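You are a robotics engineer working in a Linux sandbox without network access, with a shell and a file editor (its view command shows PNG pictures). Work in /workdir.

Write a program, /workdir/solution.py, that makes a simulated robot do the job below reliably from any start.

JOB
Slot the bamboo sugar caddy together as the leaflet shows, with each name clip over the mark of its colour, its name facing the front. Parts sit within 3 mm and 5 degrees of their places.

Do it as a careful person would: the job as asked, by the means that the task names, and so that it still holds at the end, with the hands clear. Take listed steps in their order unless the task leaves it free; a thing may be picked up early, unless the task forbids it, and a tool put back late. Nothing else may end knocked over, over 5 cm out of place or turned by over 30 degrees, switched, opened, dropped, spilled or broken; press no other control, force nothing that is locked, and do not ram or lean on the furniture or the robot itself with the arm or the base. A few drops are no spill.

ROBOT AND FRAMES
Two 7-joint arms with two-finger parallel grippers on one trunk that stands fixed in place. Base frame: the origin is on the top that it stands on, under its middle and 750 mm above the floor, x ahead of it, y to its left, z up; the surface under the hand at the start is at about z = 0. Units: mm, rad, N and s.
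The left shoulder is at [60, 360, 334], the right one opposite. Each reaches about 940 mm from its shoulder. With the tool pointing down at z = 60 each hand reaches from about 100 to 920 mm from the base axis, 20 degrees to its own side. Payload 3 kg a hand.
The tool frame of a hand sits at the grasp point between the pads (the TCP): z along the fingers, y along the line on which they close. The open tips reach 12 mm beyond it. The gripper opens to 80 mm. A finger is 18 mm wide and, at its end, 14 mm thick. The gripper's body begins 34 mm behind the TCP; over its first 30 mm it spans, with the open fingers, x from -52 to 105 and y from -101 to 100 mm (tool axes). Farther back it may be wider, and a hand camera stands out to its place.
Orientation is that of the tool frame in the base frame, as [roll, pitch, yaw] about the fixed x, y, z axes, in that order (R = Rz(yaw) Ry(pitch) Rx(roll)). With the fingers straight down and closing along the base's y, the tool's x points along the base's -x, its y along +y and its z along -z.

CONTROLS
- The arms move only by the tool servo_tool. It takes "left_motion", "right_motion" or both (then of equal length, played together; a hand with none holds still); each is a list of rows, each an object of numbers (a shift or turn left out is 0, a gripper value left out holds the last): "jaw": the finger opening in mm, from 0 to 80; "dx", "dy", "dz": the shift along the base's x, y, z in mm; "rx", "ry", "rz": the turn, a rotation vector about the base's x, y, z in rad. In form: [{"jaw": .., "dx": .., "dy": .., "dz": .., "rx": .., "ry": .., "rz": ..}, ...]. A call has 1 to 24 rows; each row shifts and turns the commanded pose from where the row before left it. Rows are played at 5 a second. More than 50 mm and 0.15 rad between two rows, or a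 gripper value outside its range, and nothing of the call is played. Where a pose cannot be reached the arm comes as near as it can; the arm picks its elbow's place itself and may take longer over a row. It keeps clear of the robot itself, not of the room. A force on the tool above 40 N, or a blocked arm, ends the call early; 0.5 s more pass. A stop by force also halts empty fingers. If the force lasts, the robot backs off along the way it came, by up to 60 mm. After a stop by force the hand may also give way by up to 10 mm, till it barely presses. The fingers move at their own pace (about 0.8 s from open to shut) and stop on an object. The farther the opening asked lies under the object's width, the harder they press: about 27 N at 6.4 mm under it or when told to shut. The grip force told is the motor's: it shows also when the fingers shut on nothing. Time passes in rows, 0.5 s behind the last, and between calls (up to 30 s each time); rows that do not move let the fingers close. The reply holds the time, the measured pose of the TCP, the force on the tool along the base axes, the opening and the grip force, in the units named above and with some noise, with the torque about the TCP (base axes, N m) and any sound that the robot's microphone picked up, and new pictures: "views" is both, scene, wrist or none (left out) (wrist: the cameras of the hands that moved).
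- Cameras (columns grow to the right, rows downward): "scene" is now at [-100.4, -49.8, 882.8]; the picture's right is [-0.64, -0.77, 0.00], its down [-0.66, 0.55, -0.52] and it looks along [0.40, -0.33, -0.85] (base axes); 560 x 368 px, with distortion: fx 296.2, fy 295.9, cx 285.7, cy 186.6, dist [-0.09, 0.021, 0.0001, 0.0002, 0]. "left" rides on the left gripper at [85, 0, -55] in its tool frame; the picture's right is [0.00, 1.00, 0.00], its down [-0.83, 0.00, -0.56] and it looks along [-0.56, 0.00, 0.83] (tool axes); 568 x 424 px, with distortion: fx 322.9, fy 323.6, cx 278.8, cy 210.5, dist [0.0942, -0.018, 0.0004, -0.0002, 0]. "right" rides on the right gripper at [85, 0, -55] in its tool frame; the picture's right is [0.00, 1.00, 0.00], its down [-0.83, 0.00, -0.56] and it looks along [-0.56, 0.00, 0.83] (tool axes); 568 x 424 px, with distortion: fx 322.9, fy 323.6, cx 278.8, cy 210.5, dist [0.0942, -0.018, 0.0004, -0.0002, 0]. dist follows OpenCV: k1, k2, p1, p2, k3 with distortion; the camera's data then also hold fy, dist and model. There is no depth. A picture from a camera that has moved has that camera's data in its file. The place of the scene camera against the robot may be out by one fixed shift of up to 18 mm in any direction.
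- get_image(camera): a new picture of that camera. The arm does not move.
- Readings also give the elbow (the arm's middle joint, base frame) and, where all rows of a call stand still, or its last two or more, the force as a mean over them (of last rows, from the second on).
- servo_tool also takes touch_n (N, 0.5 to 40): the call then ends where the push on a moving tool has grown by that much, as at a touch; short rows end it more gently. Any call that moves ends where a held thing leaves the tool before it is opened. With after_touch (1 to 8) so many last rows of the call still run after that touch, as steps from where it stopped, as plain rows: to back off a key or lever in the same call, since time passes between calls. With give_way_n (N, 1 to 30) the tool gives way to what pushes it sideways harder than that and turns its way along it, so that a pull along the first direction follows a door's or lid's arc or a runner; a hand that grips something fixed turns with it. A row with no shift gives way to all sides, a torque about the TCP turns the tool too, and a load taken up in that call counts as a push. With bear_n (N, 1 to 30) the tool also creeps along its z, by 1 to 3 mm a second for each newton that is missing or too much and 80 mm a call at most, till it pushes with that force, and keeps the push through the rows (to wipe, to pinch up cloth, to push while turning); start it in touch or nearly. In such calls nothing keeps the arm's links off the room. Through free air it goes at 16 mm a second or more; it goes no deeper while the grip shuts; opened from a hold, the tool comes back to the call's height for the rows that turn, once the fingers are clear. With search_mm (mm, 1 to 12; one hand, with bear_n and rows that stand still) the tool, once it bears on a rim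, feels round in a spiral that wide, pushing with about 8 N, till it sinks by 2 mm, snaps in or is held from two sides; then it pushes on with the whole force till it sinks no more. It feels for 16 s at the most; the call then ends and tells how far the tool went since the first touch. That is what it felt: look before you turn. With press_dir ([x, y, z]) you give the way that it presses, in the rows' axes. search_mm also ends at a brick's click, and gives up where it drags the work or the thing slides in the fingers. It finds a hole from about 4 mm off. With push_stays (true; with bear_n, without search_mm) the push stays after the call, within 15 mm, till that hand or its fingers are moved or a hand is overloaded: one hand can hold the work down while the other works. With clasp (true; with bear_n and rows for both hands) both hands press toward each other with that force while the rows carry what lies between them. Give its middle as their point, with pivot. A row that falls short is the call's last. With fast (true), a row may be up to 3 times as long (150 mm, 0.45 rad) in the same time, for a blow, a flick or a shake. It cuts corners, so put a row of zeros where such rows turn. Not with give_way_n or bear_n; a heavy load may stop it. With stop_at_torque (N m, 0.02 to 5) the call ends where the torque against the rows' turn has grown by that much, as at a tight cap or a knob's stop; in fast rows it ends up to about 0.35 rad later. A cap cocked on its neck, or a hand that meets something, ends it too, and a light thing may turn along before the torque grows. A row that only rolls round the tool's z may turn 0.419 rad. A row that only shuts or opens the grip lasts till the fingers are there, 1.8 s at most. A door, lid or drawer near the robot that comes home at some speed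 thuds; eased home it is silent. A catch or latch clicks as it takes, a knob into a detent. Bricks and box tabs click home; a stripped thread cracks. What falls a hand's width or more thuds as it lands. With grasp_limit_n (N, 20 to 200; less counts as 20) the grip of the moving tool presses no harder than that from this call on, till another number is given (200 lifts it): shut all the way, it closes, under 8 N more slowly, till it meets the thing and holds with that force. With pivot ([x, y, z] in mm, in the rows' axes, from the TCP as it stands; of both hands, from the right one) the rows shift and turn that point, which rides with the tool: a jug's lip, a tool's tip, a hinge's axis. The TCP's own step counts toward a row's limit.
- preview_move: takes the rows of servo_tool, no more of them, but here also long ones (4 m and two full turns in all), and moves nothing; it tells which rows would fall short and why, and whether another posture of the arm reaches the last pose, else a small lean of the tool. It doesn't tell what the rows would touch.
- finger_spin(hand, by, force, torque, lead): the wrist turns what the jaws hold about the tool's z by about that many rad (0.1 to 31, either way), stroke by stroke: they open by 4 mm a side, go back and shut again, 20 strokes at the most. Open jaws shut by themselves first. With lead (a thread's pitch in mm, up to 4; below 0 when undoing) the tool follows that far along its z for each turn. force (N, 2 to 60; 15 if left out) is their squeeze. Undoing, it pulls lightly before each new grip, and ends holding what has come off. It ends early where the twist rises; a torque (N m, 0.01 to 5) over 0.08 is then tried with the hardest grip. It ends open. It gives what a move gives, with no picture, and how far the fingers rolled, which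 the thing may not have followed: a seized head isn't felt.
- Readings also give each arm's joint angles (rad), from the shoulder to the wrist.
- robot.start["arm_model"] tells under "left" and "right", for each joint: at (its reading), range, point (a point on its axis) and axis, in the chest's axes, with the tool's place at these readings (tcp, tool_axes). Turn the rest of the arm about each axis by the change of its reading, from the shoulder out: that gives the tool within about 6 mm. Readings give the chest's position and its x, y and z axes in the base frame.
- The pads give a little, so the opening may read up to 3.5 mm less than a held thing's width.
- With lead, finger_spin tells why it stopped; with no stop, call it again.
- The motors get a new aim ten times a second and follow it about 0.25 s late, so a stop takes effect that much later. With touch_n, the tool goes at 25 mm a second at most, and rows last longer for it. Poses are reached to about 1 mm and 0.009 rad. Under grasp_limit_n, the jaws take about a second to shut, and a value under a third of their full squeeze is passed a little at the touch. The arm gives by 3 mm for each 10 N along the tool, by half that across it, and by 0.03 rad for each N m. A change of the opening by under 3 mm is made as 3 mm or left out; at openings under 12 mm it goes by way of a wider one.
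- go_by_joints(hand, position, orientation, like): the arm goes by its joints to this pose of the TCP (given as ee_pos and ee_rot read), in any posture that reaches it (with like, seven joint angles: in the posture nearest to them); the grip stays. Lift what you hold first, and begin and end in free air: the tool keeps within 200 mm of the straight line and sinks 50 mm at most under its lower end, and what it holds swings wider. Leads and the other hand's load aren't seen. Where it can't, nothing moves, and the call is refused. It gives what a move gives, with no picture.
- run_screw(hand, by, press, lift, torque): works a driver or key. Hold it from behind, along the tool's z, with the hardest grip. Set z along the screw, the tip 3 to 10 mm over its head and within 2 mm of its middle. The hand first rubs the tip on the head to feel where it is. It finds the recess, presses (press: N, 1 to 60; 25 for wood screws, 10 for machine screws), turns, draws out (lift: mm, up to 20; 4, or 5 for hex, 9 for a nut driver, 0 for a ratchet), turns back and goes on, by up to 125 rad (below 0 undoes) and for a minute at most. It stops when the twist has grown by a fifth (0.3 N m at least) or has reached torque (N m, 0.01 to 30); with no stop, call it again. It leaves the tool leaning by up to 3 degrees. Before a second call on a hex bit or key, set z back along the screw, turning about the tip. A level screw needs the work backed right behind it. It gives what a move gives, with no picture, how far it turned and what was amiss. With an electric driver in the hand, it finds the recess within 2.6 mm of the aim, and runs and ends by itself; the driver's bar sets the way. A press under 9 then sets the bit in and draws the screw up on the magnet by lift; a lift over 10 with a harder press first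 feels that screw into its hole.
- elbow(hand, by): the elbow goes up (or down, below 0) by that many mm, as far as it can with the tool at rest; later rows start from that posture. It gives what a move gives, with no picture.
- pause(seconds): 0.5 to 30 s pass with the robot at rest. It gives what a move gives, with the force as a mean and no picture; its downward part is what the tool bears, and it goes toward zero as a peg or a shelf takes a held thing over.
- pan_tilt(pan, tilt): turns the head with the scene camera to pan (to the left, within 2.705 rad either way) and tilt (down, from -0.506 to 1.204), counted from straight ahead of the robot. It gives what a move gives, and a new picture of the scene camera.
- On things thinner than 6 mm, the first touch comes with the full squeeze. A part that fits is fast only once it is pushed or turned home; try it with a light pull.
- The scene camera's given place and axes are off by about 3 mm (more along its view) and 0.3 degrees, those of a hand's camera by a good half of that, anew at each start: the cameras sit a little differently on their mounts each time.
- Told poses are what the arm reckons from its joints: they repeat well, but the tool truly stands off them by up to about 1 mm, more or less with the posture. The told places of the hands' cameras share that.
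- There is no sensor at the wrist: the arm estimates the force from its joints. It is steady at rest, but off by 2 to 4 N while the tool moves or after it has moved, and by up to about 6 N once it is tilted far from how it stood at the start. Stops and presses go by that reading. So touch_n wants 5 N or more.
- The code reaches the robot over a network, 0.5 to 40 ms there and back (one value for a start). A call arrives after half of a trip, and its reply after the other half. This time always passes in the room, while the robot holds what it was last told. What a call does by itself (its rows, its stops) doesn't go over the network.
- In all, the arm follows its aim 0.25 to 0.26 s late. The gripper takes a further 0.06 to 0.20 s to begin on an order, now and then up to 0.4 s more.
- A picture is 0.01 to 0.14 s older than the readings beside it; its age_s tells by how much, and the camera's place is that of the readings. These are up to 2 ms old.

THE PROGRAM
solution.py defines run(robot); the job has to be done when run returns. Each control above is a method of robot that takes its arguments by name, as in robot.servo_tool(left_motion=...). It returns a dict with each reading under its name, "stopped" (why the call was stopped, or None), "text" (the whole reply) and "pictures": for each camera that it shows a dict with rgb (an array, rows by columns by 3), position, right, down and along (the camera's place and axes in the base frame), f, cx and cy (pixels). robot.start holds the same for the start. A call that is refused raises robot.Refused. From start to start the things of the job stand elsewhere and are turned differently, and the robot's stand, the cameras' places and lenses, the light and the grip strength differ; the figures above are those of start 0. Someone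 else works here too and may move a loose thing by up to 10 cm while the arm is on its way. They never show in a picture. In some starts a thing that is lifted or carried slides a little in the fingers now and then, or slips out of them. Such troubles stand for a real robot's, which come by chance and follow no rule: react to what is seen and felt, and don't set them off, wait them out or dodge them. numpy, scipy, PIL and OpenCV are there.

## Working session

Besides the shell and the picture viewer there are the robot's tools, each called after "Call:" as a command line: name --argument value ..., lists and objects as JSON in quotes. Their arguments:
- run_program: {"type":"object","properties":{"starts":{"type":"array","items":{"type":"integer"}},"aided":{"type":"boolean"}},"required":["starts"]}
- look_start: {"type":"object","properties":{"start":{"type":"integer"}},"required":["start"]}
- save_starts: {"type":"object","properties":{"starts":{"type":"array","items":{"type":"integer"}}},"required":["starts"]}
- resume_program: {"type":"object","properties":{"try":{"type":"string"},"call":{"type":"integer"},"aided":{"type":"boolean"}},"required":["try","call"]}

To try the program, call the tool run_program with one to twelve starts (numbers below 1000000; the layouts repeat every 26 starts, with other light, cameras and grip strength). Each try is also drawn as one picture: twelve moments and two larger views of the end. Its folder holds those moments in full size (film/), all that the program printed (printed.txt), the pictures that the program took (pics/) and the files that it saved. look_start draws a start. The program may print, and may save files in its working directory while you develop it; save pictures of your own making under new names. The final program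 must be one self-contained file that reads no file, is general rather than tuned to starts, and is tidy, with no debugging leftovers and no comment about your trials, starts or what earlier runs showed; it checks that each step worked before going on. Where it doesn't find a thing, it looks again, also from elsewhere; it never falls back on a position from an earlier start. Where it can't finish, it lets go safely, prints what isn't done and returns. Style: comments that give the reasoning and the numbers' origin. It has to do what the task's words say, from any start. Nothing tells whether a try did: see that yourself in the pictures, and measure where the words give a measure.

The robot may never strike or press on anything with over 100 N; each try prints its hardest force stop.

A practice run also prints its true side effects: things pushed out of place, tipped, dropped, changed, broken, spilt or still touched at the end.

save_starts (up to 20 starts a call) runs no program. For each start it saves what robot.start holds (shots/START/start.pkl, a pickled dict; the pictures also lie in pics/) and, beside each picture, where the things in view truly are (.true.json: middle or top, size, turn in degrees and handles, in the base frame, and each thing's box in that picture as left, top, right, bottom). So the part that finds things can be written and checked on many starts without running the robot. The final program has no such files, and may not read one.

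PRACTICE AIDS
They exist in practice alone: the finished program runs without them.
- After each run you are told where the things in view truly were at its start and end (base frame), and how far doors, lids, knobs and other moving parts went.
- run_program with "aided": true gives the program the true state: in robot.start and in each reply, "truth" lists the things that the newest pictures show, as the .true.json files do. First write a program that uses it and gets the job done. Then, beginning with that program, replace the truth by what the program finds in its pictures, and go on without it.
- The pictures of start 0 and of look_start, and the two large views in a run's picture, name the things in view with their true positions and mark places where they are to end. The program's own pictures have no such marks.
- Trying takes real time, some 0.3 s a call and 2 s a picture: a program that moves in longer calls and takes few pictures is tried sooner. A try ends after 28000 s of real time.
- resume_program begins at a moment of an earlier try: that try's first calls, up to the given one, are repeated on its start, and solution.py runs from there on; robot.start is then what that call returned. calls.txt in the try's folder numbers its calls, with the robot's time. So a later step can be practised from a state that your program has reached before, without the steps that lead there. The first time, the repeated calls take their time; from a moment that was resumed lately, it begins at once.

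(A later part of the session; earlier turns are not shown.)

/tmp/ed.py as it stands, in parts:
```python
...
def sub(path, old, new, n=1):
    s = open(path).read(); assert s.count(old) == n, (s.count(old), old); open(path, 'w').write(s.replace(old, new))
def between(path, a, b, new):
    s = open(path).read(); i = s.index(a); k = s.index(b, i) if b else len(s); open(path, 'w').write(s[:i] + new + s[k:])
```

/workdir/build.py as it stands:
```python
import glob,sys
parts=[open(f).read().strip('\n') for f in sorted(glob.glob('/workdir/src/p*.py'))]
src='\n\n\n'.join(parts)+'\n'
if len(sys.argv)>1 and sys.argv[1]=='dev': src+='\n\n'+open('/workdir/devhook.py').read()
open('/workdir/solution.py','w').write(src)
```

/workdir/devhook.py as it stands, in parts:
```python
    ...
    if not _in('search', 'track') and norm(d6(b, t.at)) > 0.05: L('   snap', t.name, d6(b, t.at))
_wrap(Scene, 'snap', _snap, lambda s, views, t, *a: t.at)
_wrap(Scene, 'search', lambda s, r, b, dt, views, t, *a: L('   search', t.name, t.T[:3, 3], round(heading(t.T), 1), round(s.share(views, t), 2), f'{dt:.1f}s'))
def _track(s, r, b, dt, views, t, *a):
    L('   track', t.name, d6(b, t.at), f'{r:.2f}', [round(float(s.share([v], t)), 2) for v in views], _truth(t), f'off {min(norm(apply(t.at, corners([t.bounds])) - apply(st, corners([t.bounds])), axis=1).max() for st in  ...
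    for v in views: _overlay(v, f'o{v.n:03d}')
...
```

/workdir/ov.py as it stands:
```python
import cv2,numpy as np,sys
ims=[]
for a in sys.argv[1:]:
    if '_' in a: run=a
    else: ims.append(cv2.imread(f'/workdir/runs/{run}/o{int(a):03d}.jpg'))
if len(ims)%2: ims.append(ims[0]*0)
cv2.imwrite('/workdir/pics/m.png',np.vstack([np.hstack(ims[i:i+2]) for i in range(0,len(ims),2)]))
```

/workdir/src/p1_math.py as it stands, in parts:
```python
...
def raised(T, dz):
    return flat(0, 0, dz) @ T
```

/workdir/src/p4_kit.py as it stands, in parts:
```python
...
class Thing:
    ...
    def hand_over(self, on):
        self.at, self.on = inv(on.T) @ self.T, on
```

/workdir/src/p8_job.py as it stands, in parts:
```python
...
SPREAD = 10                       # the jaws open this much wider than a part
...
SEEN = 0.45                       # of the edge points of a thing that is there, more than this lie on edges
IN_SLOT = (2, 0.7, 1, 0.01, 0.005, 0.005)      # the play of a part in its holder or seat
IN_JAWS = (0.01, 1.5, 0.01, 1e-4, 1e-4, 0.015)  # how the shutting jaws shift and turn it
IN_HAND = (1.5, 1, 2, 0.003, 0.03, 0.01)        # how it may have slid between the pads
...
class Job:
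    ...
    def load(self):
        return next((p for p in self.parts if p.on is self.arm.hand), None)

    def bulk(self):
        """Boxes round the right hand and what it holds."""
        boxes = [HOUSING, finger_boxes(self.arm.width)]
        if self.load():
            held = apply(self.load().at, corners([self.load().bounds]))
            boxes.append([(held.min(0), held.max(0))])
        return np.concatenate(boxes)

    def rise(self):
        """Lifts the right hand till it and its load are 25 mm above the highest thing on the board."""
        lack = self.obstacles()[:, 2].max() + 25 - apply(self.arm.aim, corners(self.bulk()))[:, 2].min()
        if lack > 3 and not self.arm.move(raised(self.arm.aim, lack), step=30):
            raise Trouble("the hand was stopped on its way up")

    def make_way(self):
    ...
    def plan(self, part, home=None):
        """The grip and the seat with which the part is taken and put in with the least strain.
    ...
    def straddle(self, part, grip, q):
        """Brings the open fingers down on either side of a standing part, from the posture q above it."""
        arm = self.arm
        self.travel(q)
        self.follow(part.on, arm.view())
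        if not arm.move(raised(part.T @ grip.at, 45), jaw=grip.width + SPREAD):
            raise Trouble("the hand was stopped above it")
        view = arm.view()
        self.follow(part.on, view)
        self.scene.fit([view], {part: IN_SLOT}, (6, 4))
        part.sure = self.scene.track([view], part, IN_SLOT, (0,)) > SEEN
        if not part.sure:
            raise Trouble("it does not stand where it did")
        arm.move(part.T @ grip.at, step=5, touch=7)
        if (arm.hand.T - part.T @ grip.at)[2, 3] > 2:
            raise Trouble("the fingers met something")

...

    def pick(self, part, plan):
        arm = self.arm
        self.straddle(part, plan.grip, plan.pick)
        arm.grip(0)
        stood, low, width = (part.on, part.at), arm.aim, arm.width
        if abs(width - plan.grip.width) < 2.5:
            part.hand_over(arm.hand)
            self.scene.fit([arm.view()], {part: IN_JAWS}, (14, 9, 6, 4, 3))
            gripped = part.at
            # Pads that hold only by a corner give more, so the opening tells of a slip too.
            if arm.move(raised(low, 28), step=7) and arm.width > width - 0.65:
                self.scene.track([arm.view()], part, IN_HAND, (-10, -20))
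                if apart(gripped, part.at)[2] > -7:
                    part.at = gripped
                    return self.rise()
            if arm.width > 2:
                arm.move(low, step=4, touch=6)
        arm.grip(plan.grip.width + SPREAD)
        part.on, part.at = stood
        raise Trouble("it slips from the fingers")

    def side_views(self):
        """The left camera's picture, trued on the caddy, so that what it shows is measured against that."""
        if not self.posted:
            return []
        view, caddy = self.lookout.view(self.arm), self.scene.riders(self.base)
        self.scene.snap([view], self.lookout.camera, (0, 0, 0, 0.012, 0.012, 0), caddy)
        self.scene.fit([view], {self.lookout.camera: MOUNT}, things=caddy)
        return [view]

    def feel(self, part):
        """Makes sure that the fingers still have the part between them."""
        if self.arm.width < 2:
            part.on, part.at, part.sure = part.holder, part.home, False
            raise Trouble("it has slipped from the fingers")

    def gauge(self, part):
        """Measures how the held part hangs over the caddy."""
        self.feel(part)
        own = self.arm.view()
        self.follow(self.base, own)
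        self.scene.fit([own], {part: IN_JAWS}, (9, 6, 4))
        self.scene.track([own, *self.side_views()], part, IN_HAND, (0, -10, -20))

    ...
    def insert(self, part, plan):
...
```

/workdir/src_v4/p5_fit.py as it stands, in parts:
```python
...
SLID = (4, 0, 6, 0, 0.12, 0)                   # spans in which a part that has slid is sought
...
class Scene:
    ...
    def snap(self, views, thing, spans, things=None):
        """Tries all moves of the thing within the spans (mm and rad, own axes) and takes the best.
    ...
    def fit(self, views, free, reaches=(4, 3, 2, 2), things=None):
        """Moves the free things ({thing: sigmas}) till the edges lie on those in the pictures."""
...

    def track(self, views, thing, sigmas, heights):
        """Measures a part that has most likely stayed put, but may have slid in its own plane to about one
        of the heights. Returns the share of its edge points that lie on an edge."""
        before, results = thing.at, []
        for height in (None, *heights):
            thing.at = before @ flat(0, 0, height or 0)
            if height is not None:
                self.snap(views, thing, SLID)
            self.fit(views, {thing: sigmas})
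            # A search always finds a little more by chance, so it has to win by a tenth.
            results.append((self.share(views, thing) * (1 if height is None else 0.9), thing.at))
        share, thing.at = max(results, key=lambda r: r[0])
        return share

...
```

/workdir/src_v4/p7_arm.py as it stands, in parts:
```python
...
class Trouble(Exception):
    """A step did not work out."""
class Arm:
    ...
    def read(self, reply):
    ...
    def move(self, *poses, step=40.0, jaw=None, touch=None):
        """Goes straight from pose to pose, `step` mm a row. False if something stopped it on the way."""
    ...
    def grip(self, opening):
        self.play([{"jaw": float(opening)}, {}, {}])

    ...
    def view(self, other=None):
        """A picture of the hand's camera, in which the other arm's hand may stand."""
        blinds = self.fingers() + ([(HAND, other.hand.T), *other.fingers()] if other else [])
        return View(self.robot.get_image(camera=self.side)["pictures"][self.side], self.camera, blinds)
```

Call:
resume_program --try "021_start63" --call 130 --aided true

```text
start 63: the program ran to its end; ended at 226 s after 8 calls; force stops 0; side effects: none; picture: runs/022_start63/film.png
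truly, at the start (base frame, mm): caddy base middle [325.0, -417.0, 84.0], turned 3.0 degrees; stepped fin middle [332.0, -728.0, 71.0], turned -180.0 degrees; stepped fin middle [332.0, -663.0, 71.0], turned -180.0 degrees; stepped fin middle [331.0, -598.0, 71.0], turned -180.0 degrees; low cross wall middle [464.0, -102.0, 38.0], turned 90.0 degrees; middle cross wall middle [314.0, -103.0, 51.0], turned 90.0 degrees; high cross wall middle [234.0, -103.0, 63.0], turned 90.0 degrees; header sign middle [394.0, -102.0, 40.0], turned 90.0 degrees; name clip middle [485.0, -377.0, 39.0], turned 90.0 degrees; name clip middle [486.0, -517.0, 39.0], turned 90.0 degrees; name clip middle [485.0, -307.0, 39.0], turned 90.0 degrees; name clip middle [486.0, -447.0, 39.0], turned 90.0 degrees; fin holder middle [332.0, -663.0, 17.0], turned 90.0 degrees; clip rail middle [486.0, -412.0, 28.0], turned 90.0 degrees; long grey board middle [350.0, -393.0, 4.0], turned 90.0 degrees; wall holder middle [349.0, -103.0, 17.0], turned 90.0 degrees
truly, at the end (base frame, mm): caddy base middle [325.0, -417.0, 84.0], turned 3.0 degrees; stepped fin middle [267.0, -420.0, 69.0], turned 94.0 degrees; stepped fin middle [325.0, -416.0, 69.0], turned 93.0 degrees; stepped fin middle [383.0, -414.0, 69.0], turned 93.0 degrees; low cross wall middle [464.0, -102.0, 38.0], turned 90.0 degrees; middle cross wall middle [314.0, -103.0, 51.0], turned 90.0 degrees; high cross wall middle [235.0, -102.0, 63.0], turned 90.0 degrees; header sign middle [394.0, -102.0, 40.0], turned 90.0 degrees; name clip middle [485.0, -307.0, 39.0], turned 90.0 degrees; wall holder middle [349.0, -102.0, 17.0], turned 90.0 degrees
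219.7 [235.6, -102.6, 162.3] 4.8 26.5 [-0.9, 1.4, -2.2] None [([235.0, -103.0, 120.0], 0)]
220.6 [235.5, -101.9, 191.4] 4.8 25.7 [-0.8, -0.5, -1.9] None [([235.0, -102.0, 149.0], 0)]
221.5 [234.9, -102.9, 220.4] 4.8 26.2 [-0.7, 1.1, -1.6] None [([234.0, -103.0, 178.0], 0)]
222.4 [235.3, -102.5, 249.3] 4.8 26.6 [-0.5, 1.1, -0.2] None [([235.0, -103.0, 207.0], 0)]
223.4 [235.3, -102.6, 278.5] 4.8 26.1 [-0.9, 1.1, -0.8] None [([235.0, -103.0, 236.0], 0)]
224.3 [234.6, -102.4, 307.0] 4.8 25.8 [0.0, -0.7, -1.5] None [([234.0, -103.0, 265.0], 0)]
225.2 [235.0, -102.1, 336.5] 4.8 25.4 [-0.8, 0.0, -1.7] None [([234.0, -102.0, 294.0], 0)]
226.2 [234.9, -102.4, 365.3] 0.0 20.0 [1.4, 0.8, -1.1] stopped in row 2 (right hand): the held thing left the tool; the commanded pose is now the measured one [([235.0, -102.0, 63.0], 1)]
```

```bash
cd /workdir; python3 - <<'E'
import re,glob,collections
c=collections.Counter()
for f in sorted(glob.glob('runs/0[12]*/log.txt')):
    r=f.split('/')[1]
    if r[:3] not in('016','017','018','021'): continue
    L=open(f).read().split('\n')
    for i,l in enumerate(L):
        if l.startswith('  grip 0'):
            w=float(l.split()[2]); m=next((x for x in L[i+1:i+6] if x.startswith('  move')),None)
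            if not m: continue
            real=any('STOP' in x for x in L[i+1:i+7])
            c[('plate' if w<8 else 'clip' if w<20 else 'end', real, round(float(m.split()[-1])-w,1))]+=1
print(sorted(c.items()))
E
python3 ov.py 021_start61 74 76
```

```text
[(('clip', False, -0.2), 1), (('clip', False, 0.0), 107), (('plate', False, -0.3), 1), (('plate', False, -0.2), 1), (('plate', False, -0.1), 4), (('plate', False, 0.0), 211), (('plate', True, -4.8), 1), (('plate', True, -0.7), 1), (('plate', True, -0.4), 1), (('plate', True, -0.3), 1), (('plate', True, -0.2), 2), (('plate', True, 0.0), 2)]
```

View /workdir/pics/m.png

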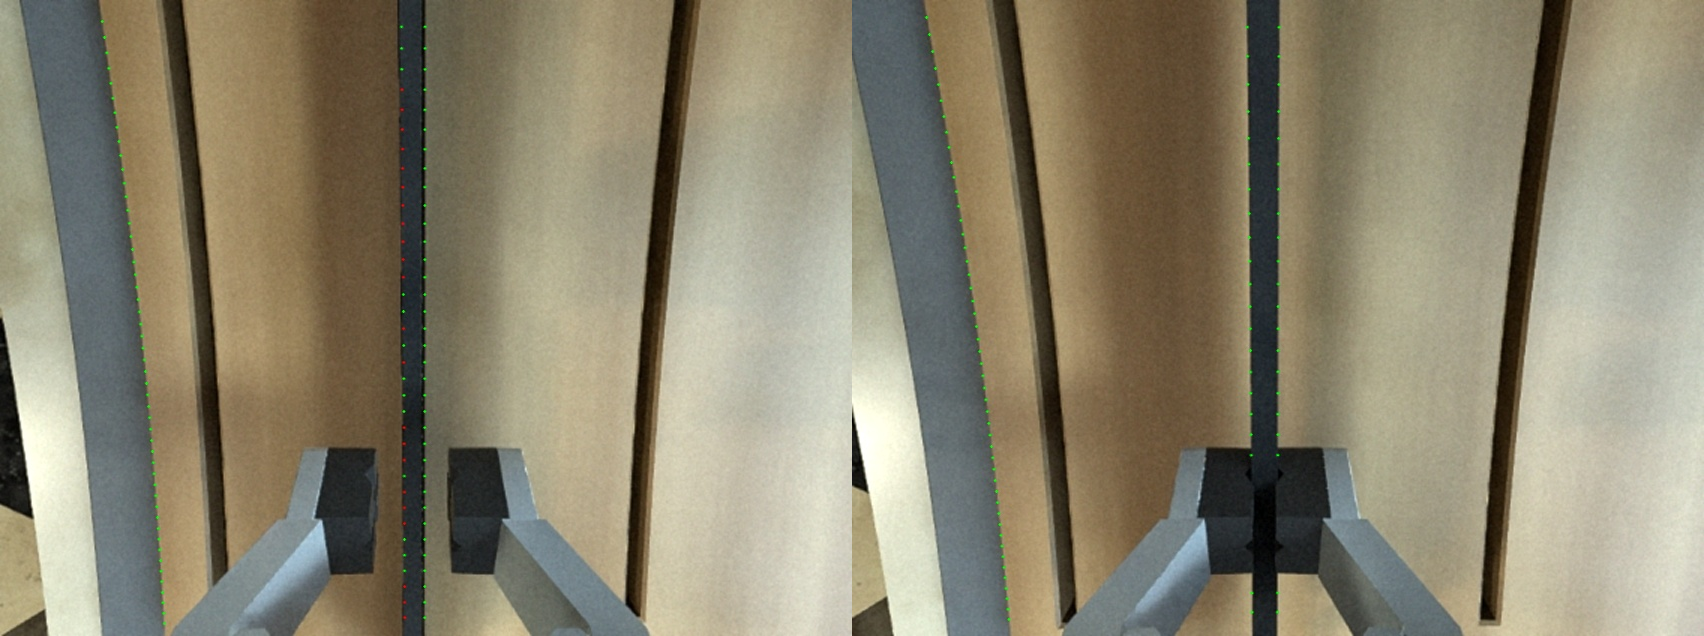

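```bash
cd /workdir; cat > /tmp/e2.py <<'E'
import sys; sys.path.insert(0,'/tmp')
from ed import *
J='src/p8_job.py'
sub('src/p5_fit.py','def track(self, views, thing, sigmas, heights):','def track(self, views, thing, sigmas, heights, spans=SLID):')
sub('src/p5_fit.py','self.snap(views, thing, SLID)','self.snap(views, thing, spans)')
sub(J,'''IN_JAWS = (''','''STANDING = (2, 0.7, 0.05, 0.01, 1e-4, 0.005)   # the same, with its height taken as known
IN_JAWS = (''')
sub(J,'''        self.scene.fit([view], {part: IN_SLOT}, (6, 4))
        part.sure = self.scene.track([view], part, IN_SLOT, (0,)) > SEEN
''','''        # Edge on, a plate's height shows only in its width, and the dark slot under it adds to that.
        self.scene.fit([view], {part: STANDING}, (6, 4))
        part.sure = self.scene.track([view], part, STANDING, (0,), spans=(4, 0, 0, 0, 0, 0)) > SEEN
''')
between(J,'    def pick(self, part, plan):','    def side_views(self):','''    def pick(self, part, plan):
        """Grips a part and lifts it. If it slides on the way out of its slot, it is set back and let go."""
        arm = self.arm
        self.straddle(part, plan.grip, plan.pick)
        arm.grip(0)
        stood, low, width = (part.on, part.at), arm.aim, arm.width
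        if abs(width - plan.grip.width) < 2.5:
            part.hand_over(arm.hand)
            self.scene.fit([arm.view()], {part: IN_JAWS}, (14, 9, 6, 4, 3))
            # The opening is steady to 0.1 mm, and pads that hold only by their ends give more than that.
            if arm.move(raised(low, 28), step=7) and arm.width > width - 0.15:
                return self.rise()
            if arm.width > 2:
                arm.move(low, step=4, touch=6)
                if (arm.hand.T - low)[2, 3] < 3:   # had it slid, it would have touched down sooner
                    return self.rise()
        arm.grip(plan.grip.width + SPREAD)
        part.on, part.at = stood
        raise Trouble("it slips from the fingers")

''')
between(J,'    def feel(self, part):','    def gauge(self','')
sub(J,'self.feel(part)','self.feel()',2)
sub(J,'''    def bulk(self):
''','''    def feel(self):
        """Makes sure that the fingers still have their part, if any, between them."""
        part = self.load()
        if part and self.arm.width < 2:
            part.on, part.at, part.sure = part.holder, part.home, False
            raise Trouble("it has slipped from the fingers")

    def bulk(self):
''')
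sub(J,'''        if lack > 3 and not self.arm.move(raised(self.arm.aim, lack), step=30):
            raise Trouble("the hand was stopped on its way up")
''','''        through = lack < 3 or self.arm.move(raised(self.arm.aim, lack), step=30)
        self.feel()
        if not through:
            raise Trouble("the hand was stopped on its way up")
''')
E
python3 /tmp/e2.py; sed -i 's/^def _track(s, r, b, dt, views, t, \*a):/def _track(s, r, b, dt, views, t, *a, **k):/; s/lambda s, views, t, \*a: t.at)$/lambda s, views, t, *a, **k: t.at)/' devhook.py; python3 build.py dev; python3 -c "
import ast; ast.parse(open('solution.py').read())"; grep -n "_track\|\*a, \*\*k: t.at" devhook.py | cut -c1-120
```

```text
83:_wrap(Scene, 'snap', _snap, lambda s, views, t, *a, **k: t.at)
85:def _track(s, r, b, dt, views, t, *a, **k):
88:_wrap(Scene, 'track', _track, lambda s, views, t, *a, **k: t.at)
```

Call:
run_program --starts '[61,65,66,67,68,69,70,72,73,74,75,76]'

```text
start 61: the program ran to its end; ended at 606 s after 378 calls; force stops 0; side effects: none; picture: runs/023_start61/film.png
truly, at the start (base frame, mm): caddy base middle [331.0, -476.0, 84.0], turned 90.0 degrees; stepped fin middle [340.0, -811.0, 71.0], turned 180.0 degrees; stepped fin middle [340.0, -746.0, 71.0], turned 180.0 degrees; stepped fin middle [340.0, -681.0, 71.0], turned 180.0 degrees; low cross wall middle [477.0, -187.0, 38.0], turned 90.0 degrees; middle cross wall middle [327.0, -186.0, 51.0], turned 90.0 degrees; high cross wall middle [247.0, -186.0, 63.0], turned 90.0 degrees; header sign middle [407.0, -187.0, 40.0], turned 90.0 degrees; name clip middle [496.0, -462.0, 39.0], turned 90.0 degrees; name clip middle [496.0, -602.0, 39.0], turned 90.0 degrees; name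 clip middle [496.0, -392.0, 39.0], turned 90.0 degrees; name clip middle [496.0, -532.0, 39.0], turned 90.0 degrees; leaflet middle [20.0, -731.0, 133.0], turned 79.0 degrees; fin holder middle [340.0, -746.0, 17.0], turned 90.0 degrees; wall holder middle [362.0, -186.0, 17.0], turned 90.0 degrees; long grey board middle [361.0, -476.0, 4.0], turned 90.0 degrees
truly, at the end (base frame, mm): caddy base middle [331.0, -476.0, 84.0], turned 90.0 degrees; stepped fin middle [331.0, -534.0, 69.0], turned 180.0 degrees; stepped fin middle [331.0, -476.0, 69.0], turned 180.0 degrees; stepped fin middle [332.0, -418.0, 69.0], turned 180.0 degrees; low cross wall middle [413.0, -476.0, 49.0], turned 90.0 degrees; middle cross wall middle [331.0, -476.0, 62.0], turned -90.0 degrees; high cross wall middle [249.0, -476.0, 74.0], turned -90.0 degrees; header sign middle [249.0, -476.0, 152.0], turned -90.0 degrees; name clip middle [413.0, -564.0, 65.0], turned 90.0 degrees; name clip middle [413.0, -506.0, 65.0], turned 90.0 degrees; name clip middle [413.0, -447.0, 65.0], turned 90.0 degrees; name clip middle [414.0, -390.0, 65.0], turned 90.0 degrees; clip rail middle [494.0, -497.0, 28.0], turned 90.0 degrees; long grey board middle [361.0, -476.0, 4.0], turned 90.0 degrees; fin holder middle [340.0, -746.0, 17.0], turned 90.0 degrees; wall holder middle [362.0, -186.0, 17.0], turned 90.0 degrees
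All parts were seen in their places.
calls 378 t 605.8 cpu 113

start 65: the program ran to its end; ended at 639 s after 403 calls; force stops 0; side effects: none; picture: runs/023_start65/film.png
truly, at the start (base frame, mm): caddy base middle [298.0, -503.0, 84.0], turned 91.0 degrees; stepped fin middle [310.0, -708.0, 71.0], turned -179.0 degrees; low cross wall middle [439.0, -211.0, 38.0], turned 91.0 degrees; middle cross wall middle [289.0, -213.0, 51.0], turned 91.0 degrees; high cross wall middle [209.0, -214.0, 63.0], turned 91.0 degrees; header sign middle [369.0, -212.0, 40.0], turned 91.0 degrees; name clip middle [462.0, -486.0, 39.0], turned 91.0 degrees; name clip middle [464.0, -626.0, 39.0], turned 91.0 degrees; name clip middle [462.0, -416.0, 39.0], turned 91.0 degrees; name clip middle [463.0, -556.0, 39.0], turned 91.0 degrees; clip rail middle [463.0, -521.0, 28.0], turned 91.0 degrees; long grey board middle [328.0, -502.0, 4.0], turned 91.0 degrees; wall holder middle [324.0, -212.0, 17.0], turned 91.0 degrees; fin holder middle [311.0, -773.0, 17.0], turned 91.0 degrees
truly, at the end (base frame, mm): caddy base middle [296.0, -505.0, 84.0], turned 92.0 degrees; stepped fin middle [298.0, -564.0, 69.0], turned -178.0 degrees; stepped fin middle [296.0, -506.0, 69.0], turned -178.0 degrees; stepped fin middle [294.0, -448.0, 69.0], turned -178.0 degrees; low cross wall middle [377.0, -503.0, 49.0], turned 92.0 degrees; middle cross wall middle [296.0, -506.0, 62.0], turned -88.0 degrees; high cross wall middle [214.0, -508.0, 74.0], turned -88.0 degrees; header sign middle [214.0, -508.0, 152.0], turned -88.0 degrees; name clip middle [380.0, -591.0, 65.0], turned 92.0 degrees; name clip middle [378.0, -532.0, 65.0], turned 92.0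 degrees; name clip middle [376.0, -475.0, 65.0], turned 92.0 degrees; name clip middle [375.0, -416.0, 65.0], turned 92.0 degrees; clip rail middle [463.0, -521.0, 28.0], turned 91.0 degrees; long grey board middle [328.0, -503.0, 4.0], turned 91.0 degrees; fin holder middle [311.0, -773.0, 17.0], turned 91.0 degrees; wall holder middle [323.0, -213.0, 17.0], turned 91.0 degrees
All parts were seen in their places.
calls 403 t 639.4 cpu 118

start 66: the program ran to its end; ended at 610 s after 390 calls; force stops 0; side effects: none; picture: runs/023_start66/film.png
truly, at the start (base frame, mm): caddy base middle [379.0, -517.0, 84.0], turned 91.0 degrees; stepped fin middle [393.0, -852.0, 71.0], turned -179.0 degrees; stepped fin middle [392.0, -787.0, 71.0], turned -179.0 degrees; stepped fin middle [391.0, -722.0, 71.0], turned -179.0 degrees; low cross wall middle [520.0, -225.0, 38.0], turned 91.0 degrees; middle cross wall middle [370.0, -227.0, 51.0], turned 91.0 degrees; high cross wall middle [290.0, -228.0, 63.0], turned 91.0 degrees; header sign middle [450.0, -226.0, 40.0], turned 91.0 degrees; name clip middle [544.0, -500.0, 39.0], turned 91.0 degrees; name clip middle [545.0, -640.0, 39.0], turned 91.0 degrees; name clip middle [543.0, -430.0, 39.0], turned 91.0 degrees; name clip middle [544.0, -570.0, 39.0], turned 91.0 degrees; wall holder middle [405.0, -227.0, 17.0], turned 91.0 degrees; long grey board middle [409.0, -517.0, 4.0], turned 91.0 degrees; clip rail middle [544.0, -535.0, 28.0], turned 91.0 degrees
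truly, at the end (base frame, mm): caddy base middle [379.0, -517.0, 84.0], turned 91.0 degrees; stepped fin middle [380.0, -575.0, 69.0], turned -179.0 degrees; stepped fin middle [379.0, -517.0, 69.0], turned -179.0 degrees; stepped fin middle [379.0, -459.0, 69.0], turned -179.0 degrees; low cross wall middle [462.0, -516.0, 49.0], turned 91.0 degrees; middle cross wall middle [380.0, -517.0, 62.0], turned -89.0 degrees; high cross wall middle [298.0, -519.0, 74.0], turned -89.0 degrees; header sign middle [297.0, -519.0, 152.0], turned -89.0 degrees; name clip middle [463.0, -604.0, 65.0], turned 91.0 degrees; name clip middle [462.0, -545.0, 65.0], turned 92.0 degrees; name clip middle [462.0, -488.0, 65.0], turned 91.0 degrees; name clip middle [460.0, -430.0, 65.0], turned 91.0 degrees; clip rail middle [545.0, -535.0, 28.0], turned 91.0 degrees; long grey board middle [409.0, -517.0, 4.0], turned 91.0 degrees; fin holder middle [392.0, -787.0, 17.0], turned 91.0 degrees; wall holder middle [405.0, -227.0, 17.0], turned 91.0 degrees
All parts were seen in their places.
calls 390 t 609.9 cpu 108

start 67: the program ran to its end; ended at 633 s after 379 calls; force stops 0; side effects: none; picture: runs/023_start67/film.png
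truly, at the start (base frame, mm): caddy base middle [310.0, -412.0, 84.0], turned 90.0 degrees; stepped fin middle [322.0, -747.0, 71.0], turned -180.0 degrees; stepped fin middle [322.0, -682.0, 71.0], turned -180.0 degrees; stepped fin middle [321.0, -617.0, 71.0], turned -180.0 degrees; low cross wall middle [453.0, -121.0, 38.0], turned 90.0 degrees; middle cross wall middle [303.0, -122.0, 51.0], turned 90.0 degrees; high cross wall middle [223.0, -123.0, 63.0], turned 90.0 degrees; header sign middle [383.0, -122.0, 40.0], turned 90.0 degrees; name clip middle [475.0, -396.0, 39.0], turned 90.0 degrees; name clip middle [476.0, -536.0, 39.0], turned 90.0 degrees; name clip middle [475.0, -326.0, 39.0], turned 90.0 degrees; name clip middle [476.0, -466.0, 39.0], turned 90.0 degrees; clip rail middle [475.0, -431.0, 28.0], turned 90.0 degrees; fin holder middle [322.0, -682.0, 17.0], turned 90.0 degrees; long grey board middle [340.0, -412.0, 4.0], turned 90.0 degrees; wall holder middle [338.0, -122.0, 17.0], turned 90.0 degrees
truly, at the end (base frame, mm): caddy base middle [310.0, -412.0, 84.0], turned 90.0 degrees; stepped fin middle [311.0, -470.0, 69.0], turned -180.0 degrees; stepped fin middle [310.0, -412.0, 69.0], turned -180.0 degrees; stepped fin middle [310.0, -354.0, 69.0], turned -180.0 degrees; low cross wall middle [392.0, -412.0, 49.0], turned -90.0 degrees; middle cross wall middle [310.0, -412.0, 62.0], turned -90.0 degrees; high cross wall middle [228.0, -413.0, 74.0], turned -90.0 degrees; header sign middle [228.0, -413.0, 152.0], turned -90.0 degrees; name clip middle [392.0, -499.0, 65.0], turned 90.0 degrees; name clip middle [392.0, -441.0, 65.0], turned 90.0 degrees; name clip middle [391.0, -383.0, 65.0], turned 90.0 degrees;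 name clip middle [391.0, -326.0, 65.0], turned 90.0 degrees; clip rail middle [475.0, -431.0, 28.0], turned 90.0 degrees; long grey board middle [340.0, -412.0, 4.0], turned 90.0 degrees; fin holder middle [322.0, -682.0, 17.0], turned 90.0 degrees; wall holder middle [338.0, -122.0, 17.0], turned 90.0 degrees
All parts were seen in their places.
calls 379 t 633.3 cpu 128

start 68: the program ran to its end; ended at 610 s after 390 calls; force stops 0; side effects: none; picture: runs/023_start68/film.png
truly, at the start (base frame, mm): caddy base middle [392.0, -457.0, 84.0], turned 92.0 degrees; stepped fin middle [411.0, -792.0, 71.0], turned -178.0 degrees; stepped fin middle [410.0, -727.0, 71.0], turned -178.0 degrees; stepped fin middle [408.0, -662.0, 71.0], turned -178.0 degrees; low cross wall middle [528.0, -163.0, 38.0], turned 92.0 degrees; middle cross wall middle [378.0, -168.0, 51.0], turned 92.0 degrees; high cross wall middle [299.0, -170.0, 63.0], turned 92.0 degrees; header sign middle [458.0, -165.0, 40.0], turned 92.0 degrees; name clip middle [556.0, -438.0, 39.0], turned 92.0 degrees; name clip middle [560.0, -578.0, 39.0], turned 92.0 degrees; name clip middle [554.0, -368.0, 39.0], turned 92.0 degrees; name clip middle [558.0, -508.0, 39.0], turned 92.0 degrees; long grey board middle [422.0, -456.0, 4.0], turned 92.0 degrees; clip rail middle [557.0, -473.0, 28.0], turned 92.0 degrees; wall holder middle [413.0, -167.0, 17.0], turned 92.0 degrees; fin holder middle [410.0, -727.0, 17.0], turned 92.0 degrees
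truly, at the end (base frame, mm): caddy base middle [392.0, -457.0, 84.0], turned 92.0 degrees; stepped fin middle [394.0, -515.0, 69.0], turned -178.0 degrees; stepped fin middle [392.0, -457.0, 69.0], turned -178.0 degrees; stepped fin middle [391.0, -399.0, 69.0], turned -178.0 degrees; low cross wall middle [475.0, -454.0, 49.0], turned 92.0 degrees; middle cross wall middle [393.0, -457.0, 62.0], turned -88.0 degrees; high cross wall middle [311.0, -460.0, 74.0], turned -88.0 degrees; header sign middle [310.0, -460.0, 152.0], turned -88.0 degrees; name clip middle [478.0, -542.0, 65.0], turned 92.0 degrees; name clip middle [476.0, -483.0, 65.0], turned 92.0 degrees; name clip middle [474.0, -426.0, 65.0], turned 92.0 degrees; name clip middle [472.0, -369.0, 65.0], turned 92.0 degrees; clip rail middle [558.0, -473.0, 28.0], turned 92.0 degrees; long grey board middle [422.0, -456.0, 4.0], turned 92.0 degrees; fin holder middle [410.0, -727.0, 17.0], turned 92.0 degrees; wall holder middle [414.0, -167.0, 17.0], turned 92.0 degrees
All parts were seen in their places.
calls 390 t 609.8 cpu 113

start 69: the program ran to its end; ended at 616 s after 401 calls; force stops 0; side effects: none; picture: runs/023_start69/film.png
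truly, at the start (base frame, mm): caddy base middle [373.0, -495.0, 84.0], turned 91.0 degrees; stepped fin middle [387.0, -830.0, 71.0], turned -179.0 degrees; stepped fin middle [386.0, -765.0, 71.0], turned -179.0 degrees; stepped fin middle [385.0, -700.0, 71.0], turned -179.0 degrees; low cross wall middle [516.0, -204.0, 38.0], turned 91.0 degrees; middle cross wall middle [366.0, -205.0, 51.0], turned 91.0 degrees; high cross wall middle [286.0, -206.0, 63.0], turned 91.0 degrees; header sign middle [446.0, -205.0, 40.0], turned 91.0 degrees; name clip middle [538.0, -479.0, 39.0], turned 91.0 degrees; name clip middle [540.0, -619.0, 39.0], turned 91.0 degrees; name clip middle [538.0, -409.0, 39.0], turned 91.0 degrees; name clip middle [539.0, -549.0, 39.0], turned 91.0 degrees; long grey board middle [403.0, -495.0, 4.0], turned 91.0 degrees; wall holder middle [401.0, -205.0, 17.0], turned 91.0 degrees; clip rail middle [539.0, -514.0, 28.0], turned 91.0 degrees
truly, at the end (base frame, mm): caddy base middle [374.0, -495.0, 84.0], turned 91.0 degrees; stepped fin middle [375.0, -553.0, 69.0], turned -179.0 degrees; stepped fin middle [374.0, -495.0, 69.0], turned -179.0 degrees; stepped fin middle [373.0, -437.0, 69.0], turned -179.0 degrees; low cross wall middle [456.0, -494.0, 49.0], turned 91.0 degrees; middle cross wall middle [374.0, -495.0, 62.0], turned -90.0 degrees; high cross wall middle [292.0, -496.0, 74.0], turned -89.0 degrees; header sign middle [292.0, -496.0, 152.0], turned -89.0 degrees; name clip middle [457.0, -582.0, 65.0], turned 91.0 degrees; name clip middle [456.0, -523.0, 65.0], turned 90.0 degrees; name clip middle [456.0, -465.0, 65.0], turned 91.0 degrees; name clip middle [455.0, -408.0, 65.0], turned 91.0 degrees; clip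 rail middle [540.0, -514.0, 28.0], turned 91.0 degrees; long grey board middle [404.0, -495.0, 4.0], turned 91.0 degrees; fin holder middle [386.0, -765.0, 17.0], turned 91.0 degrees; wall holder middle [401.0, -205.0, 17.0], turned 91.0 degrees
All parts were seen in their places.
calls 401 t 615.8 cpu 116

start 70: the program ran to its end; ended at 597 s after 379 calls; force stops 0; side effects: none; picture: runs/023_start70/film.png
truly, at the start (base frame, mm): caddy base middle [326.0, -486.0, 84.0], turned 90.0 degrees; stepped fin middle [337.0, -756.0, 71.0], turned -180.0 degrees; stepped fin middle [336.0, -691.0, 71.0], turned -180.0 degrees; low cross wall middle [469.0, -195.0, 38.0], turned 90.0 degrees; middle cross wall middle [319.0, -196.0, 51.0], turned 90.0 degrees; high cross wall middle [239.0, -196.0, 63.0], turned 90.0 degrees; header sign middle [399.0, -196.0, 40.0], turned 90.0 degrees; name clip middle [490.0, -470.0, 39.0], turned 90.0 degrees; name clip middle [491.0, -610.0, 39.0], turned 90.0 degrees; name clip middle [490.0, -400.0, 39.0], turned 90.0 degrees; name clip middle [491.0, -540.0, 39.0], turned 90.0 degrees; clip rail middle [491.0, -505.0, 28.0], turned 90.0 degrees; long grey board middle [356.0, -486.0, 4.0], turned 90.0 degrees; fin holder middle [337.0, -756.0, 17.0], turned 90.0 degrees; wall holder middle [354.0, -196.0, 17.0], turned 90.0 degrees
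truly, at the end (base frame, mm): caddy base middle [326.0, -486.0, 84.0], turned 90.0 degrees; stepped fin middle [326.0, -544.0, 69.0], turned -180.0 degrees; stepped fin middle [326.0, -486.0, 69.0], turned -180.0 degrees; stepped fin middle [326.0, -428.0, 69.0], turned -180.0 degrees; low cross wall middle [408.0, -485.0, 49.0], turned 90.0 degrees; middle cross wall middle [326.0, -486.0, 62.0], turned -90.0 degrees; high cross wall middle [244.0, -487.0, 74.0], turned -90.0 degrees; header sign middle [244.0, -487.0, 152.0], turned -90.0 degrees; name clip middle [408.0, -573.0, 65.0], turned 90.0 degrees; name clip middle [408.0, -515.0, 65.0], turned 90.0 degrees; name clip middle [408.0, -457.0, 65.0], turned 90.0 degrees; name clip middle [407.0, -400.0, 65.0], turned 91.0 degrees; clip rail middle [490.0, -505.0, 28.0], turned 91.0 degrees; long grey board middle [356.0, -486.0, 4.0], turned 90.0 degrees; fin holder middle [336.0, -755.0, 17.0], turned 90.0 degrees; wall holder middle [355.0, -196.0, 17.0], turned 90.0 degrees
All parts were seen in their places.
calls 379 t 596.6 cpu 115

start 72: the program ran to its end; ended at 609 s after 378 calls; force stops 0; side effects: none; picture: runs/023_start72/film.png
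truly, at the start (base frame, mm): caddy base middle [340.0, -413.0, 84.0], turned 91.0 degrees; stepped fin middle [357.0, -748.0, 71.0], turned -179.0 degrees; stepped fin middle [355.0, -683.0, 71.0], turned -179.0 degrees; stepped fin middle [354.0, -618.0, 71.0], turned -179.0 degrees; low cross wall middle [478.0, -120.0, 38.0], turned 91.0 degrees; middle cross wall middle [328.0, -123.0, 51.0], turned 91.0 degrees; high cross wall middle [248.0, -125.0, 63.0], turned 91.0 degrees; header sign middle [408.0, -122.0, 40.0], turned 91.0 degrees; name clip middle [504.0, -395.0, 39.0], turned 91.0 degrees; name clip middle [507.0, -535.0, 39.0], turned 91.0 degrees; name clip middle [503.0, -325.0, 39.0], turned 91.0 degrees; name clip middle [506.0, -465.0, 39.0], turned 91.0 degrees; wall holder middle [363.0, -123.0, 17.0], turned 91.0 degrees; long grey board middle [369.0, -412.0, 4.0], turned 91.0 degrees; clip rail middle [505.0, -430.0, 28.0], turned 91.0 degrees; fin holder middle [355.0, -683.0, 17.0], turned 91.0 degrees
truly, at the end (base frame, mm): caddy base middle [340.0, -413.0, 84.0], turned 91.0 degrees; stepped fin middle [341.0, -471.0, 69.0], turned -179.0 degrees; stepped fin middle [340.0, -413.0, 69.0], turned -179.0 degrees; stepped fin middle [339.0, -355.0, 69.0], turned -179.0 degrees; low cross wall middle [422.0, -411.0, 49.0], turned 91.0 degrees; middle cross wall middle [340.0, -413.0, 62.0], turned -89.0 degrees; high cross wall middle [258.0, -415.0, 74.0], turned -89.0 degrees; header sign middle [258.0, -415.0, 152.0], turned -89.0 degrees; name clip middle [424.0, -499.0, 65.0], turned 91.0 degrees; name clip middle [423.0, -441.0, 65.0], turned 91.0 degrees; name clip middle [422.0, -383.0, 65.0], turned 91.0 degrees; name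 clip middle [420.0, -325.0, 65.0], turned 92.0 degrees; clip rail middle [504.0, -430.0, 28.0], turned 91.0 degrees; long grey board middle [370.0, -412.0, 4.0], turned 91.0 degrees; fin holder middle [355.0, -682.0, 17.0], turned 91.0 degrees; wall holder middle [363.0, -123.0, 17.0], turned 91.0 degrees
All parts were seen in their places.
calls 378 t 609.3 cpu 119

start 73: the program ran to its end; ended at 637 s after 400 calls; force stops 0; side effects: none; picture: runs/023_start73/film.png
truly, at the start (base frame, mm): caddy base middle [313.0, -456.0, 84.0], turned 89.0 degrees; stepped fin middle [317.0, -726.0, 71.0], turned 179.0 degrees; stepped fin middle [318.0, -661.0, 71.0], turned 179.0 degrees; low cross wall middle [465.0, -169.0, 38.0], turned 89.0 degrees; middle cross wall middle [315.0, -166.0, 51.0], turned 89.0 degrees; high cross wall middle [235.0, -164.0, 63.0], turned 89.0 degrees; header sign middle [395.0, -168.0, 40.0], turned 89.0 degrees; name clip middle [479.0, -445.0, 39.0], turned 89.0 degrees; name clip middle [475.0, -585.0, 39.0], turned 89.0 degrees; name clip middle [480.0, -375.0, 39.0], turned 89.0 degrees; name clip middle [477.0, -515.0, 39.0], turned 89.0 degrees; clip rail middle [478.0, -480.0, 28.0], turned 89.0 degrees; long grey board middle [343.0, -456.0, 4.0], turned 89.0 degrees; wall holder middle [350.0, -166.0, 17.0], turned 89.0 degrees; fin holder middle [317.0, -726.0, 17.0], turned 89.0 degrees
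truly, at the end (base frame, mm): caddy base middle [313.0, -456.0, 84.0], turned 89.0 degrees; stepped fin middle [312.0, -514.0, 69.0], turned 179.0 degrees; stepped fin middle [313.0, -456.0, 69.0], turned 179.0 degrees; stepped fin middle [315.0, -398.0, 69.0], turned 179.0 degrees; low cross wall middle [395.0, -457.0, 49.0], turned 89.0 degrees; middle cross wall middle [313.0, -456.0, 62.0], turned -91.0 degrees; high cross wall middle [231.0, -454.0, 74.0], turned -91.0 degrees; header sign middle [232.0, -454.0, 152.0], turned -91.0 degrees; name clip middle [393.0, -545.0, 65.0], turned 89.0 degrees; name clip middle [395.0, -487.0, 65.0], turned 89.0 degrees; name clip middle [396.0, -428.0, 65.0], turned 89.0 degrees; name clip middle [397.0, -372.0, 65.0], turned 89.0 degrees; clip rail middle [477.0, -480.0, 28.0], turned 88.0 degrees; long grey board middle [343.0, -456.0, 4.0], turned 89.0 degrees; fin holder middle [317.0, -726.0, 17.0], turned 89.0 degrees; wall holder middle [351.0, -166.0, 17.0], turned 89.0 degrees
All parts were seen in their places.
calls 400 t 636.8 cpu 129

start 74: the program ran to its end; ended at 607 s after 379 calls; force stops 0; side effects: none; picture: runs/023_start74/film.png
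truly, at the start (base frame, mm): caddy base middle [328.0, -429.0, 84.0], turned 89.0 degrees; stepped fin middle [333.0, -699.0, 71.0], turned 179.0 degrees; stepped fin middle [334.0, -634.0, 71.0], turned 179.0 degrees; low cross wall middle [478.0, -142.0, 38.0], turned 89.0 degrees; middle cross wall middle [328.0, -139.0, 51.0], turned 89.0 degrees; high cross wall middle [248.0, -137.0, 63.0], turned 89.0 degrees; header sign middle [408.0, -140.0, 40.0], turned 89.0 degrees; name clip middle [493.0, -417.0, 39.0], turned 89.0 degrees; name clip middle [490.0, -557.0, 39.0], turned 89.0 degrees; name clip middle [494.0, -347.0, 39.0], turned 89.0 degrees; name clip middle [492.0, -487.0, 39.0], turned 89.0 degrees; clip rail middle [492.0, -452.0, 28.0], turned 89.0 degrees; long grey board middle [358.0, -429.0, 4.0], turned 89.0 degrees; wall holder middle [363.0, -140.0, 17.0], turned 89.0 degrees; fin holder middle [333.0, -699.0, 17.0], turned 89.0 degrees
truly, at the end (base frame, mm): caddy base middle [328.0, -429.0, 84.0], turned 89.0 degrees; stepped fin middle [327.0, -487.0, 69.0], turned 179.0 degrees; stepped fin middle [328.0, -429.0, 69.0], turned 179.0 degrees; stepped fin middle [329.0, -371.0, 69.0], turned 179.0 degrees; low cross wall middle [410.0, -431.0, 49.0], turned 89.0 degrees; middle cross wall middle [328.0, -429.0, 62.0], turned -91.0 degrees; high cross wall middle [247.0, -427.0, 74.0], turned -91.0 degrees; header sign middle [246.0, -427.0, 152.0], turned -91.0 degrees; name clip middle [409.0, -517.0, 65.0], turned 89.0 degrees; name clip middle [410.0, -460.0, 65.0], turned 89.0 degrees; name clip middle [411.0, -402.0, 65.0], turned 89.0 degrees; name clip middle [411.0, -344.0, 65.0], turned 89.0 degrees; clip rail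 middle [492.0, -452.0, 28.0], turned 89.0 degrees; long grey board middle [358.0, -429.0, 4.0], turned 89.0 degrees; fin holder middle [333.0, -698.0, 17.0], turned 89.0 degrees; wall holder middle [363.0, -140.0, 17.0], turned 89.0 degrees
All parts were seen in their places.
calls 379 t 607.4 cpu 121

start 75: the program ran to its end; ended at 588 s after 378 calls; force stops 0; side effects: none; picture: runs/023_start75/film.png
truly, at the start (base frame, mm): caddy base middle [382.0, -460.0, 84.0], turned 92.0 degrees; stepped fin middle [402.0, -795.0, 71.0], turned -178.0 degrees; stepped fin middle [400.0, -730.0, 71.0], turned -178.0 degrees; stepped fin middle [398.0, -665.0, 71.0], turned -178.0 degrees; low cross wall middle [517.0, -166.0, 38.0], turned 92.0 degrees; middle cross wall middle [367.0, -171.0, 51.0], turned 92.0 degrees; high cross wall middle [287.0, -173.0, 63.0], turned 92.0 degrees; header sign middle [447.0, -168.0, 40.0], turned 92.0 degrees; name clip middle [546.0, -440.0, 39.0], turned 92.0 degrees; name clip middle [550.0, -580.0, 39.0], turned 92.0 degrees; name clip middle [544.0, -370.0, 39.0], turned 92.0 degrees; name clip middle [548.0, -510.0, 39.0], turned 92.0 degrees; long grey board middle [412.0, -459.0, 4.0], turned 92.0 degrees; clip rail middle [547.0, -475.0, 28.0], turned 92.0 degrees; wall holder middle [402.0, -169.0, 17.0], turned 92.0 degrees; fin holder middle [400.0, -730.0, 17.0], turned 92.0 degrees
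truly, at the end (base frame, mm): caddy base middle [382.0, -460.0, 84.0], turned 92.0 degrees; stepped fin middle [384.0, -518.0, 69.0], turned -178.0 degrees; stepped fin middle [382.0, -460.0, 69.0], turned -178.0 degrees; stepped fin middle [380.0, -402.0, 69.0], turned -178.0 degrees; low cross wall middle [464.0, -457.0, 49.0], turned 92.0 degrees; middle cross wall middle [382.0, -460.0, 62.0], turned -88.0 degrees; high cross wall middle [300.0, -464.0, 74.0], turned -88.0 degrees; header sign middle [300.0, -463.0, 152.0], turned -88.0 degrees; name clip middle [467.0, -545.0, 65.0], turned 91.0 degrees; name clip middle [465.0, -485.0, 65.0], turned 92.0 degrees; name clip middle [463.0, -429.0, 65.0], turned 92.0 degrees; name clip middle [461.0, -372.0, 65.0], turned 92.0 degrees; clip rail middle [546.0, -475.0, 28.0], turned 92.0 degrees; long grey board middle [412.0, -459.0, 4.0], turned 92.0 degrees; fin holder middle [400.0, -730.0, 17.0], turned 92.0 degrees; wall holder middle [402.0, -169.0, 17.0], turned 92.0 degrees
All parts were seen in their places.
calls 378 t 588.4 cpu 109

start 76: the program ran to its end; ended at 457 s after 268 calls; force stops 0; side effects: none; picture: runs/023_start76/film.png
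truly, at the start (base frame, mm): caddy base middle [318.0, -420.0, 84.0], turned 90.0 degrees; stepped fin middle [328.0, -755.0, 71.0], turned -180.0 degrees; stepped fin middle [328.0, -690.0, 71.0], turned -180.0 degrees; stepped fin middle [328.0, -625.0, 71.0], turned -180.0 degrees; low cross wall middle [462.0, -130.0, 38.0], turned 90.0 degrees; middle cross wall middle [312.0, -130.0, 51.0], turned 90.0 degrees; high cross wall middle [232.0, -130.0, 63.0], turned 90.0 degrees; header sign middle [392.0, -130.0, 40.0], turned 90.0 degrees; name clip middle [483.0, -405.0, 39.0], turned 90.0 degrees; name clip middle [483.0, -545.0, 39.0], turned 90.0 degrees; name clip middle [482.0, -335.0, 39.0], turned 90.0 degrees; name clip middle [483.0, -475.0, 39.0], turned 90.0 degrees; clip rail middle [483.0, -440.0, 28.0], turned 90.0 degrees; long grey board middle [348.0, -420.0, 4.0], turned 90.0 degrees; fin holder middle [328.0, -690.0, 17.0], turned 90.0 degrees; wall holder middle [347.0, -130.0, 17.0], turned 90.0 degrees
truly, at the end (base frame, mm): caddy base middle [318.0, -420.0, 84.0], turned 90.0 degrees; stepped fin middle [318.0, -478.0, 69.0], turned 180.0 degrees; stepped fin middle [318.0, -420.0, 69.0], turned 180.0 degrees; stepped fin middle [318.0, -362.0, 69.0], turned -180.0 degrees; low cross wall middle [399.0, -420.0, 49.0], turned 90.0 degrees; middle cross wall middle [318.0, -419.0, 62.0], turned -90.0 degrees; high cross wall middle [236.0, -420.0, 74.0], turned -90.0 degrees; header sign middle [392.0, -126.0, 47.0], turned 90.0 degrees; name clip middle [483.0, -405.0, 39.0], turned 90.0 degrees; name clip middle [483.0, -545.0, 39.0], turned 90.0 degrees; name clip middle [482.0, -335.0, 39.0], turned 90.0 degrees; name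 clip middle [483.0, -475.0, 39.0], turned 90.0 degrees; wall holder middle [347.0, -130.0, 17.0], turned 90.0 degrees; long grey board middle [348.0, -420.0, 4.0], turned 90.0 degrees; clip rail middle [483.0, -440.0, 28.0], turned 90.0 degrees
The job is broken off: the fingers met something
Not in place: header sign, name clip, name clip, name clip, name clip.
calls 268 t 457.2 cpu 114
```

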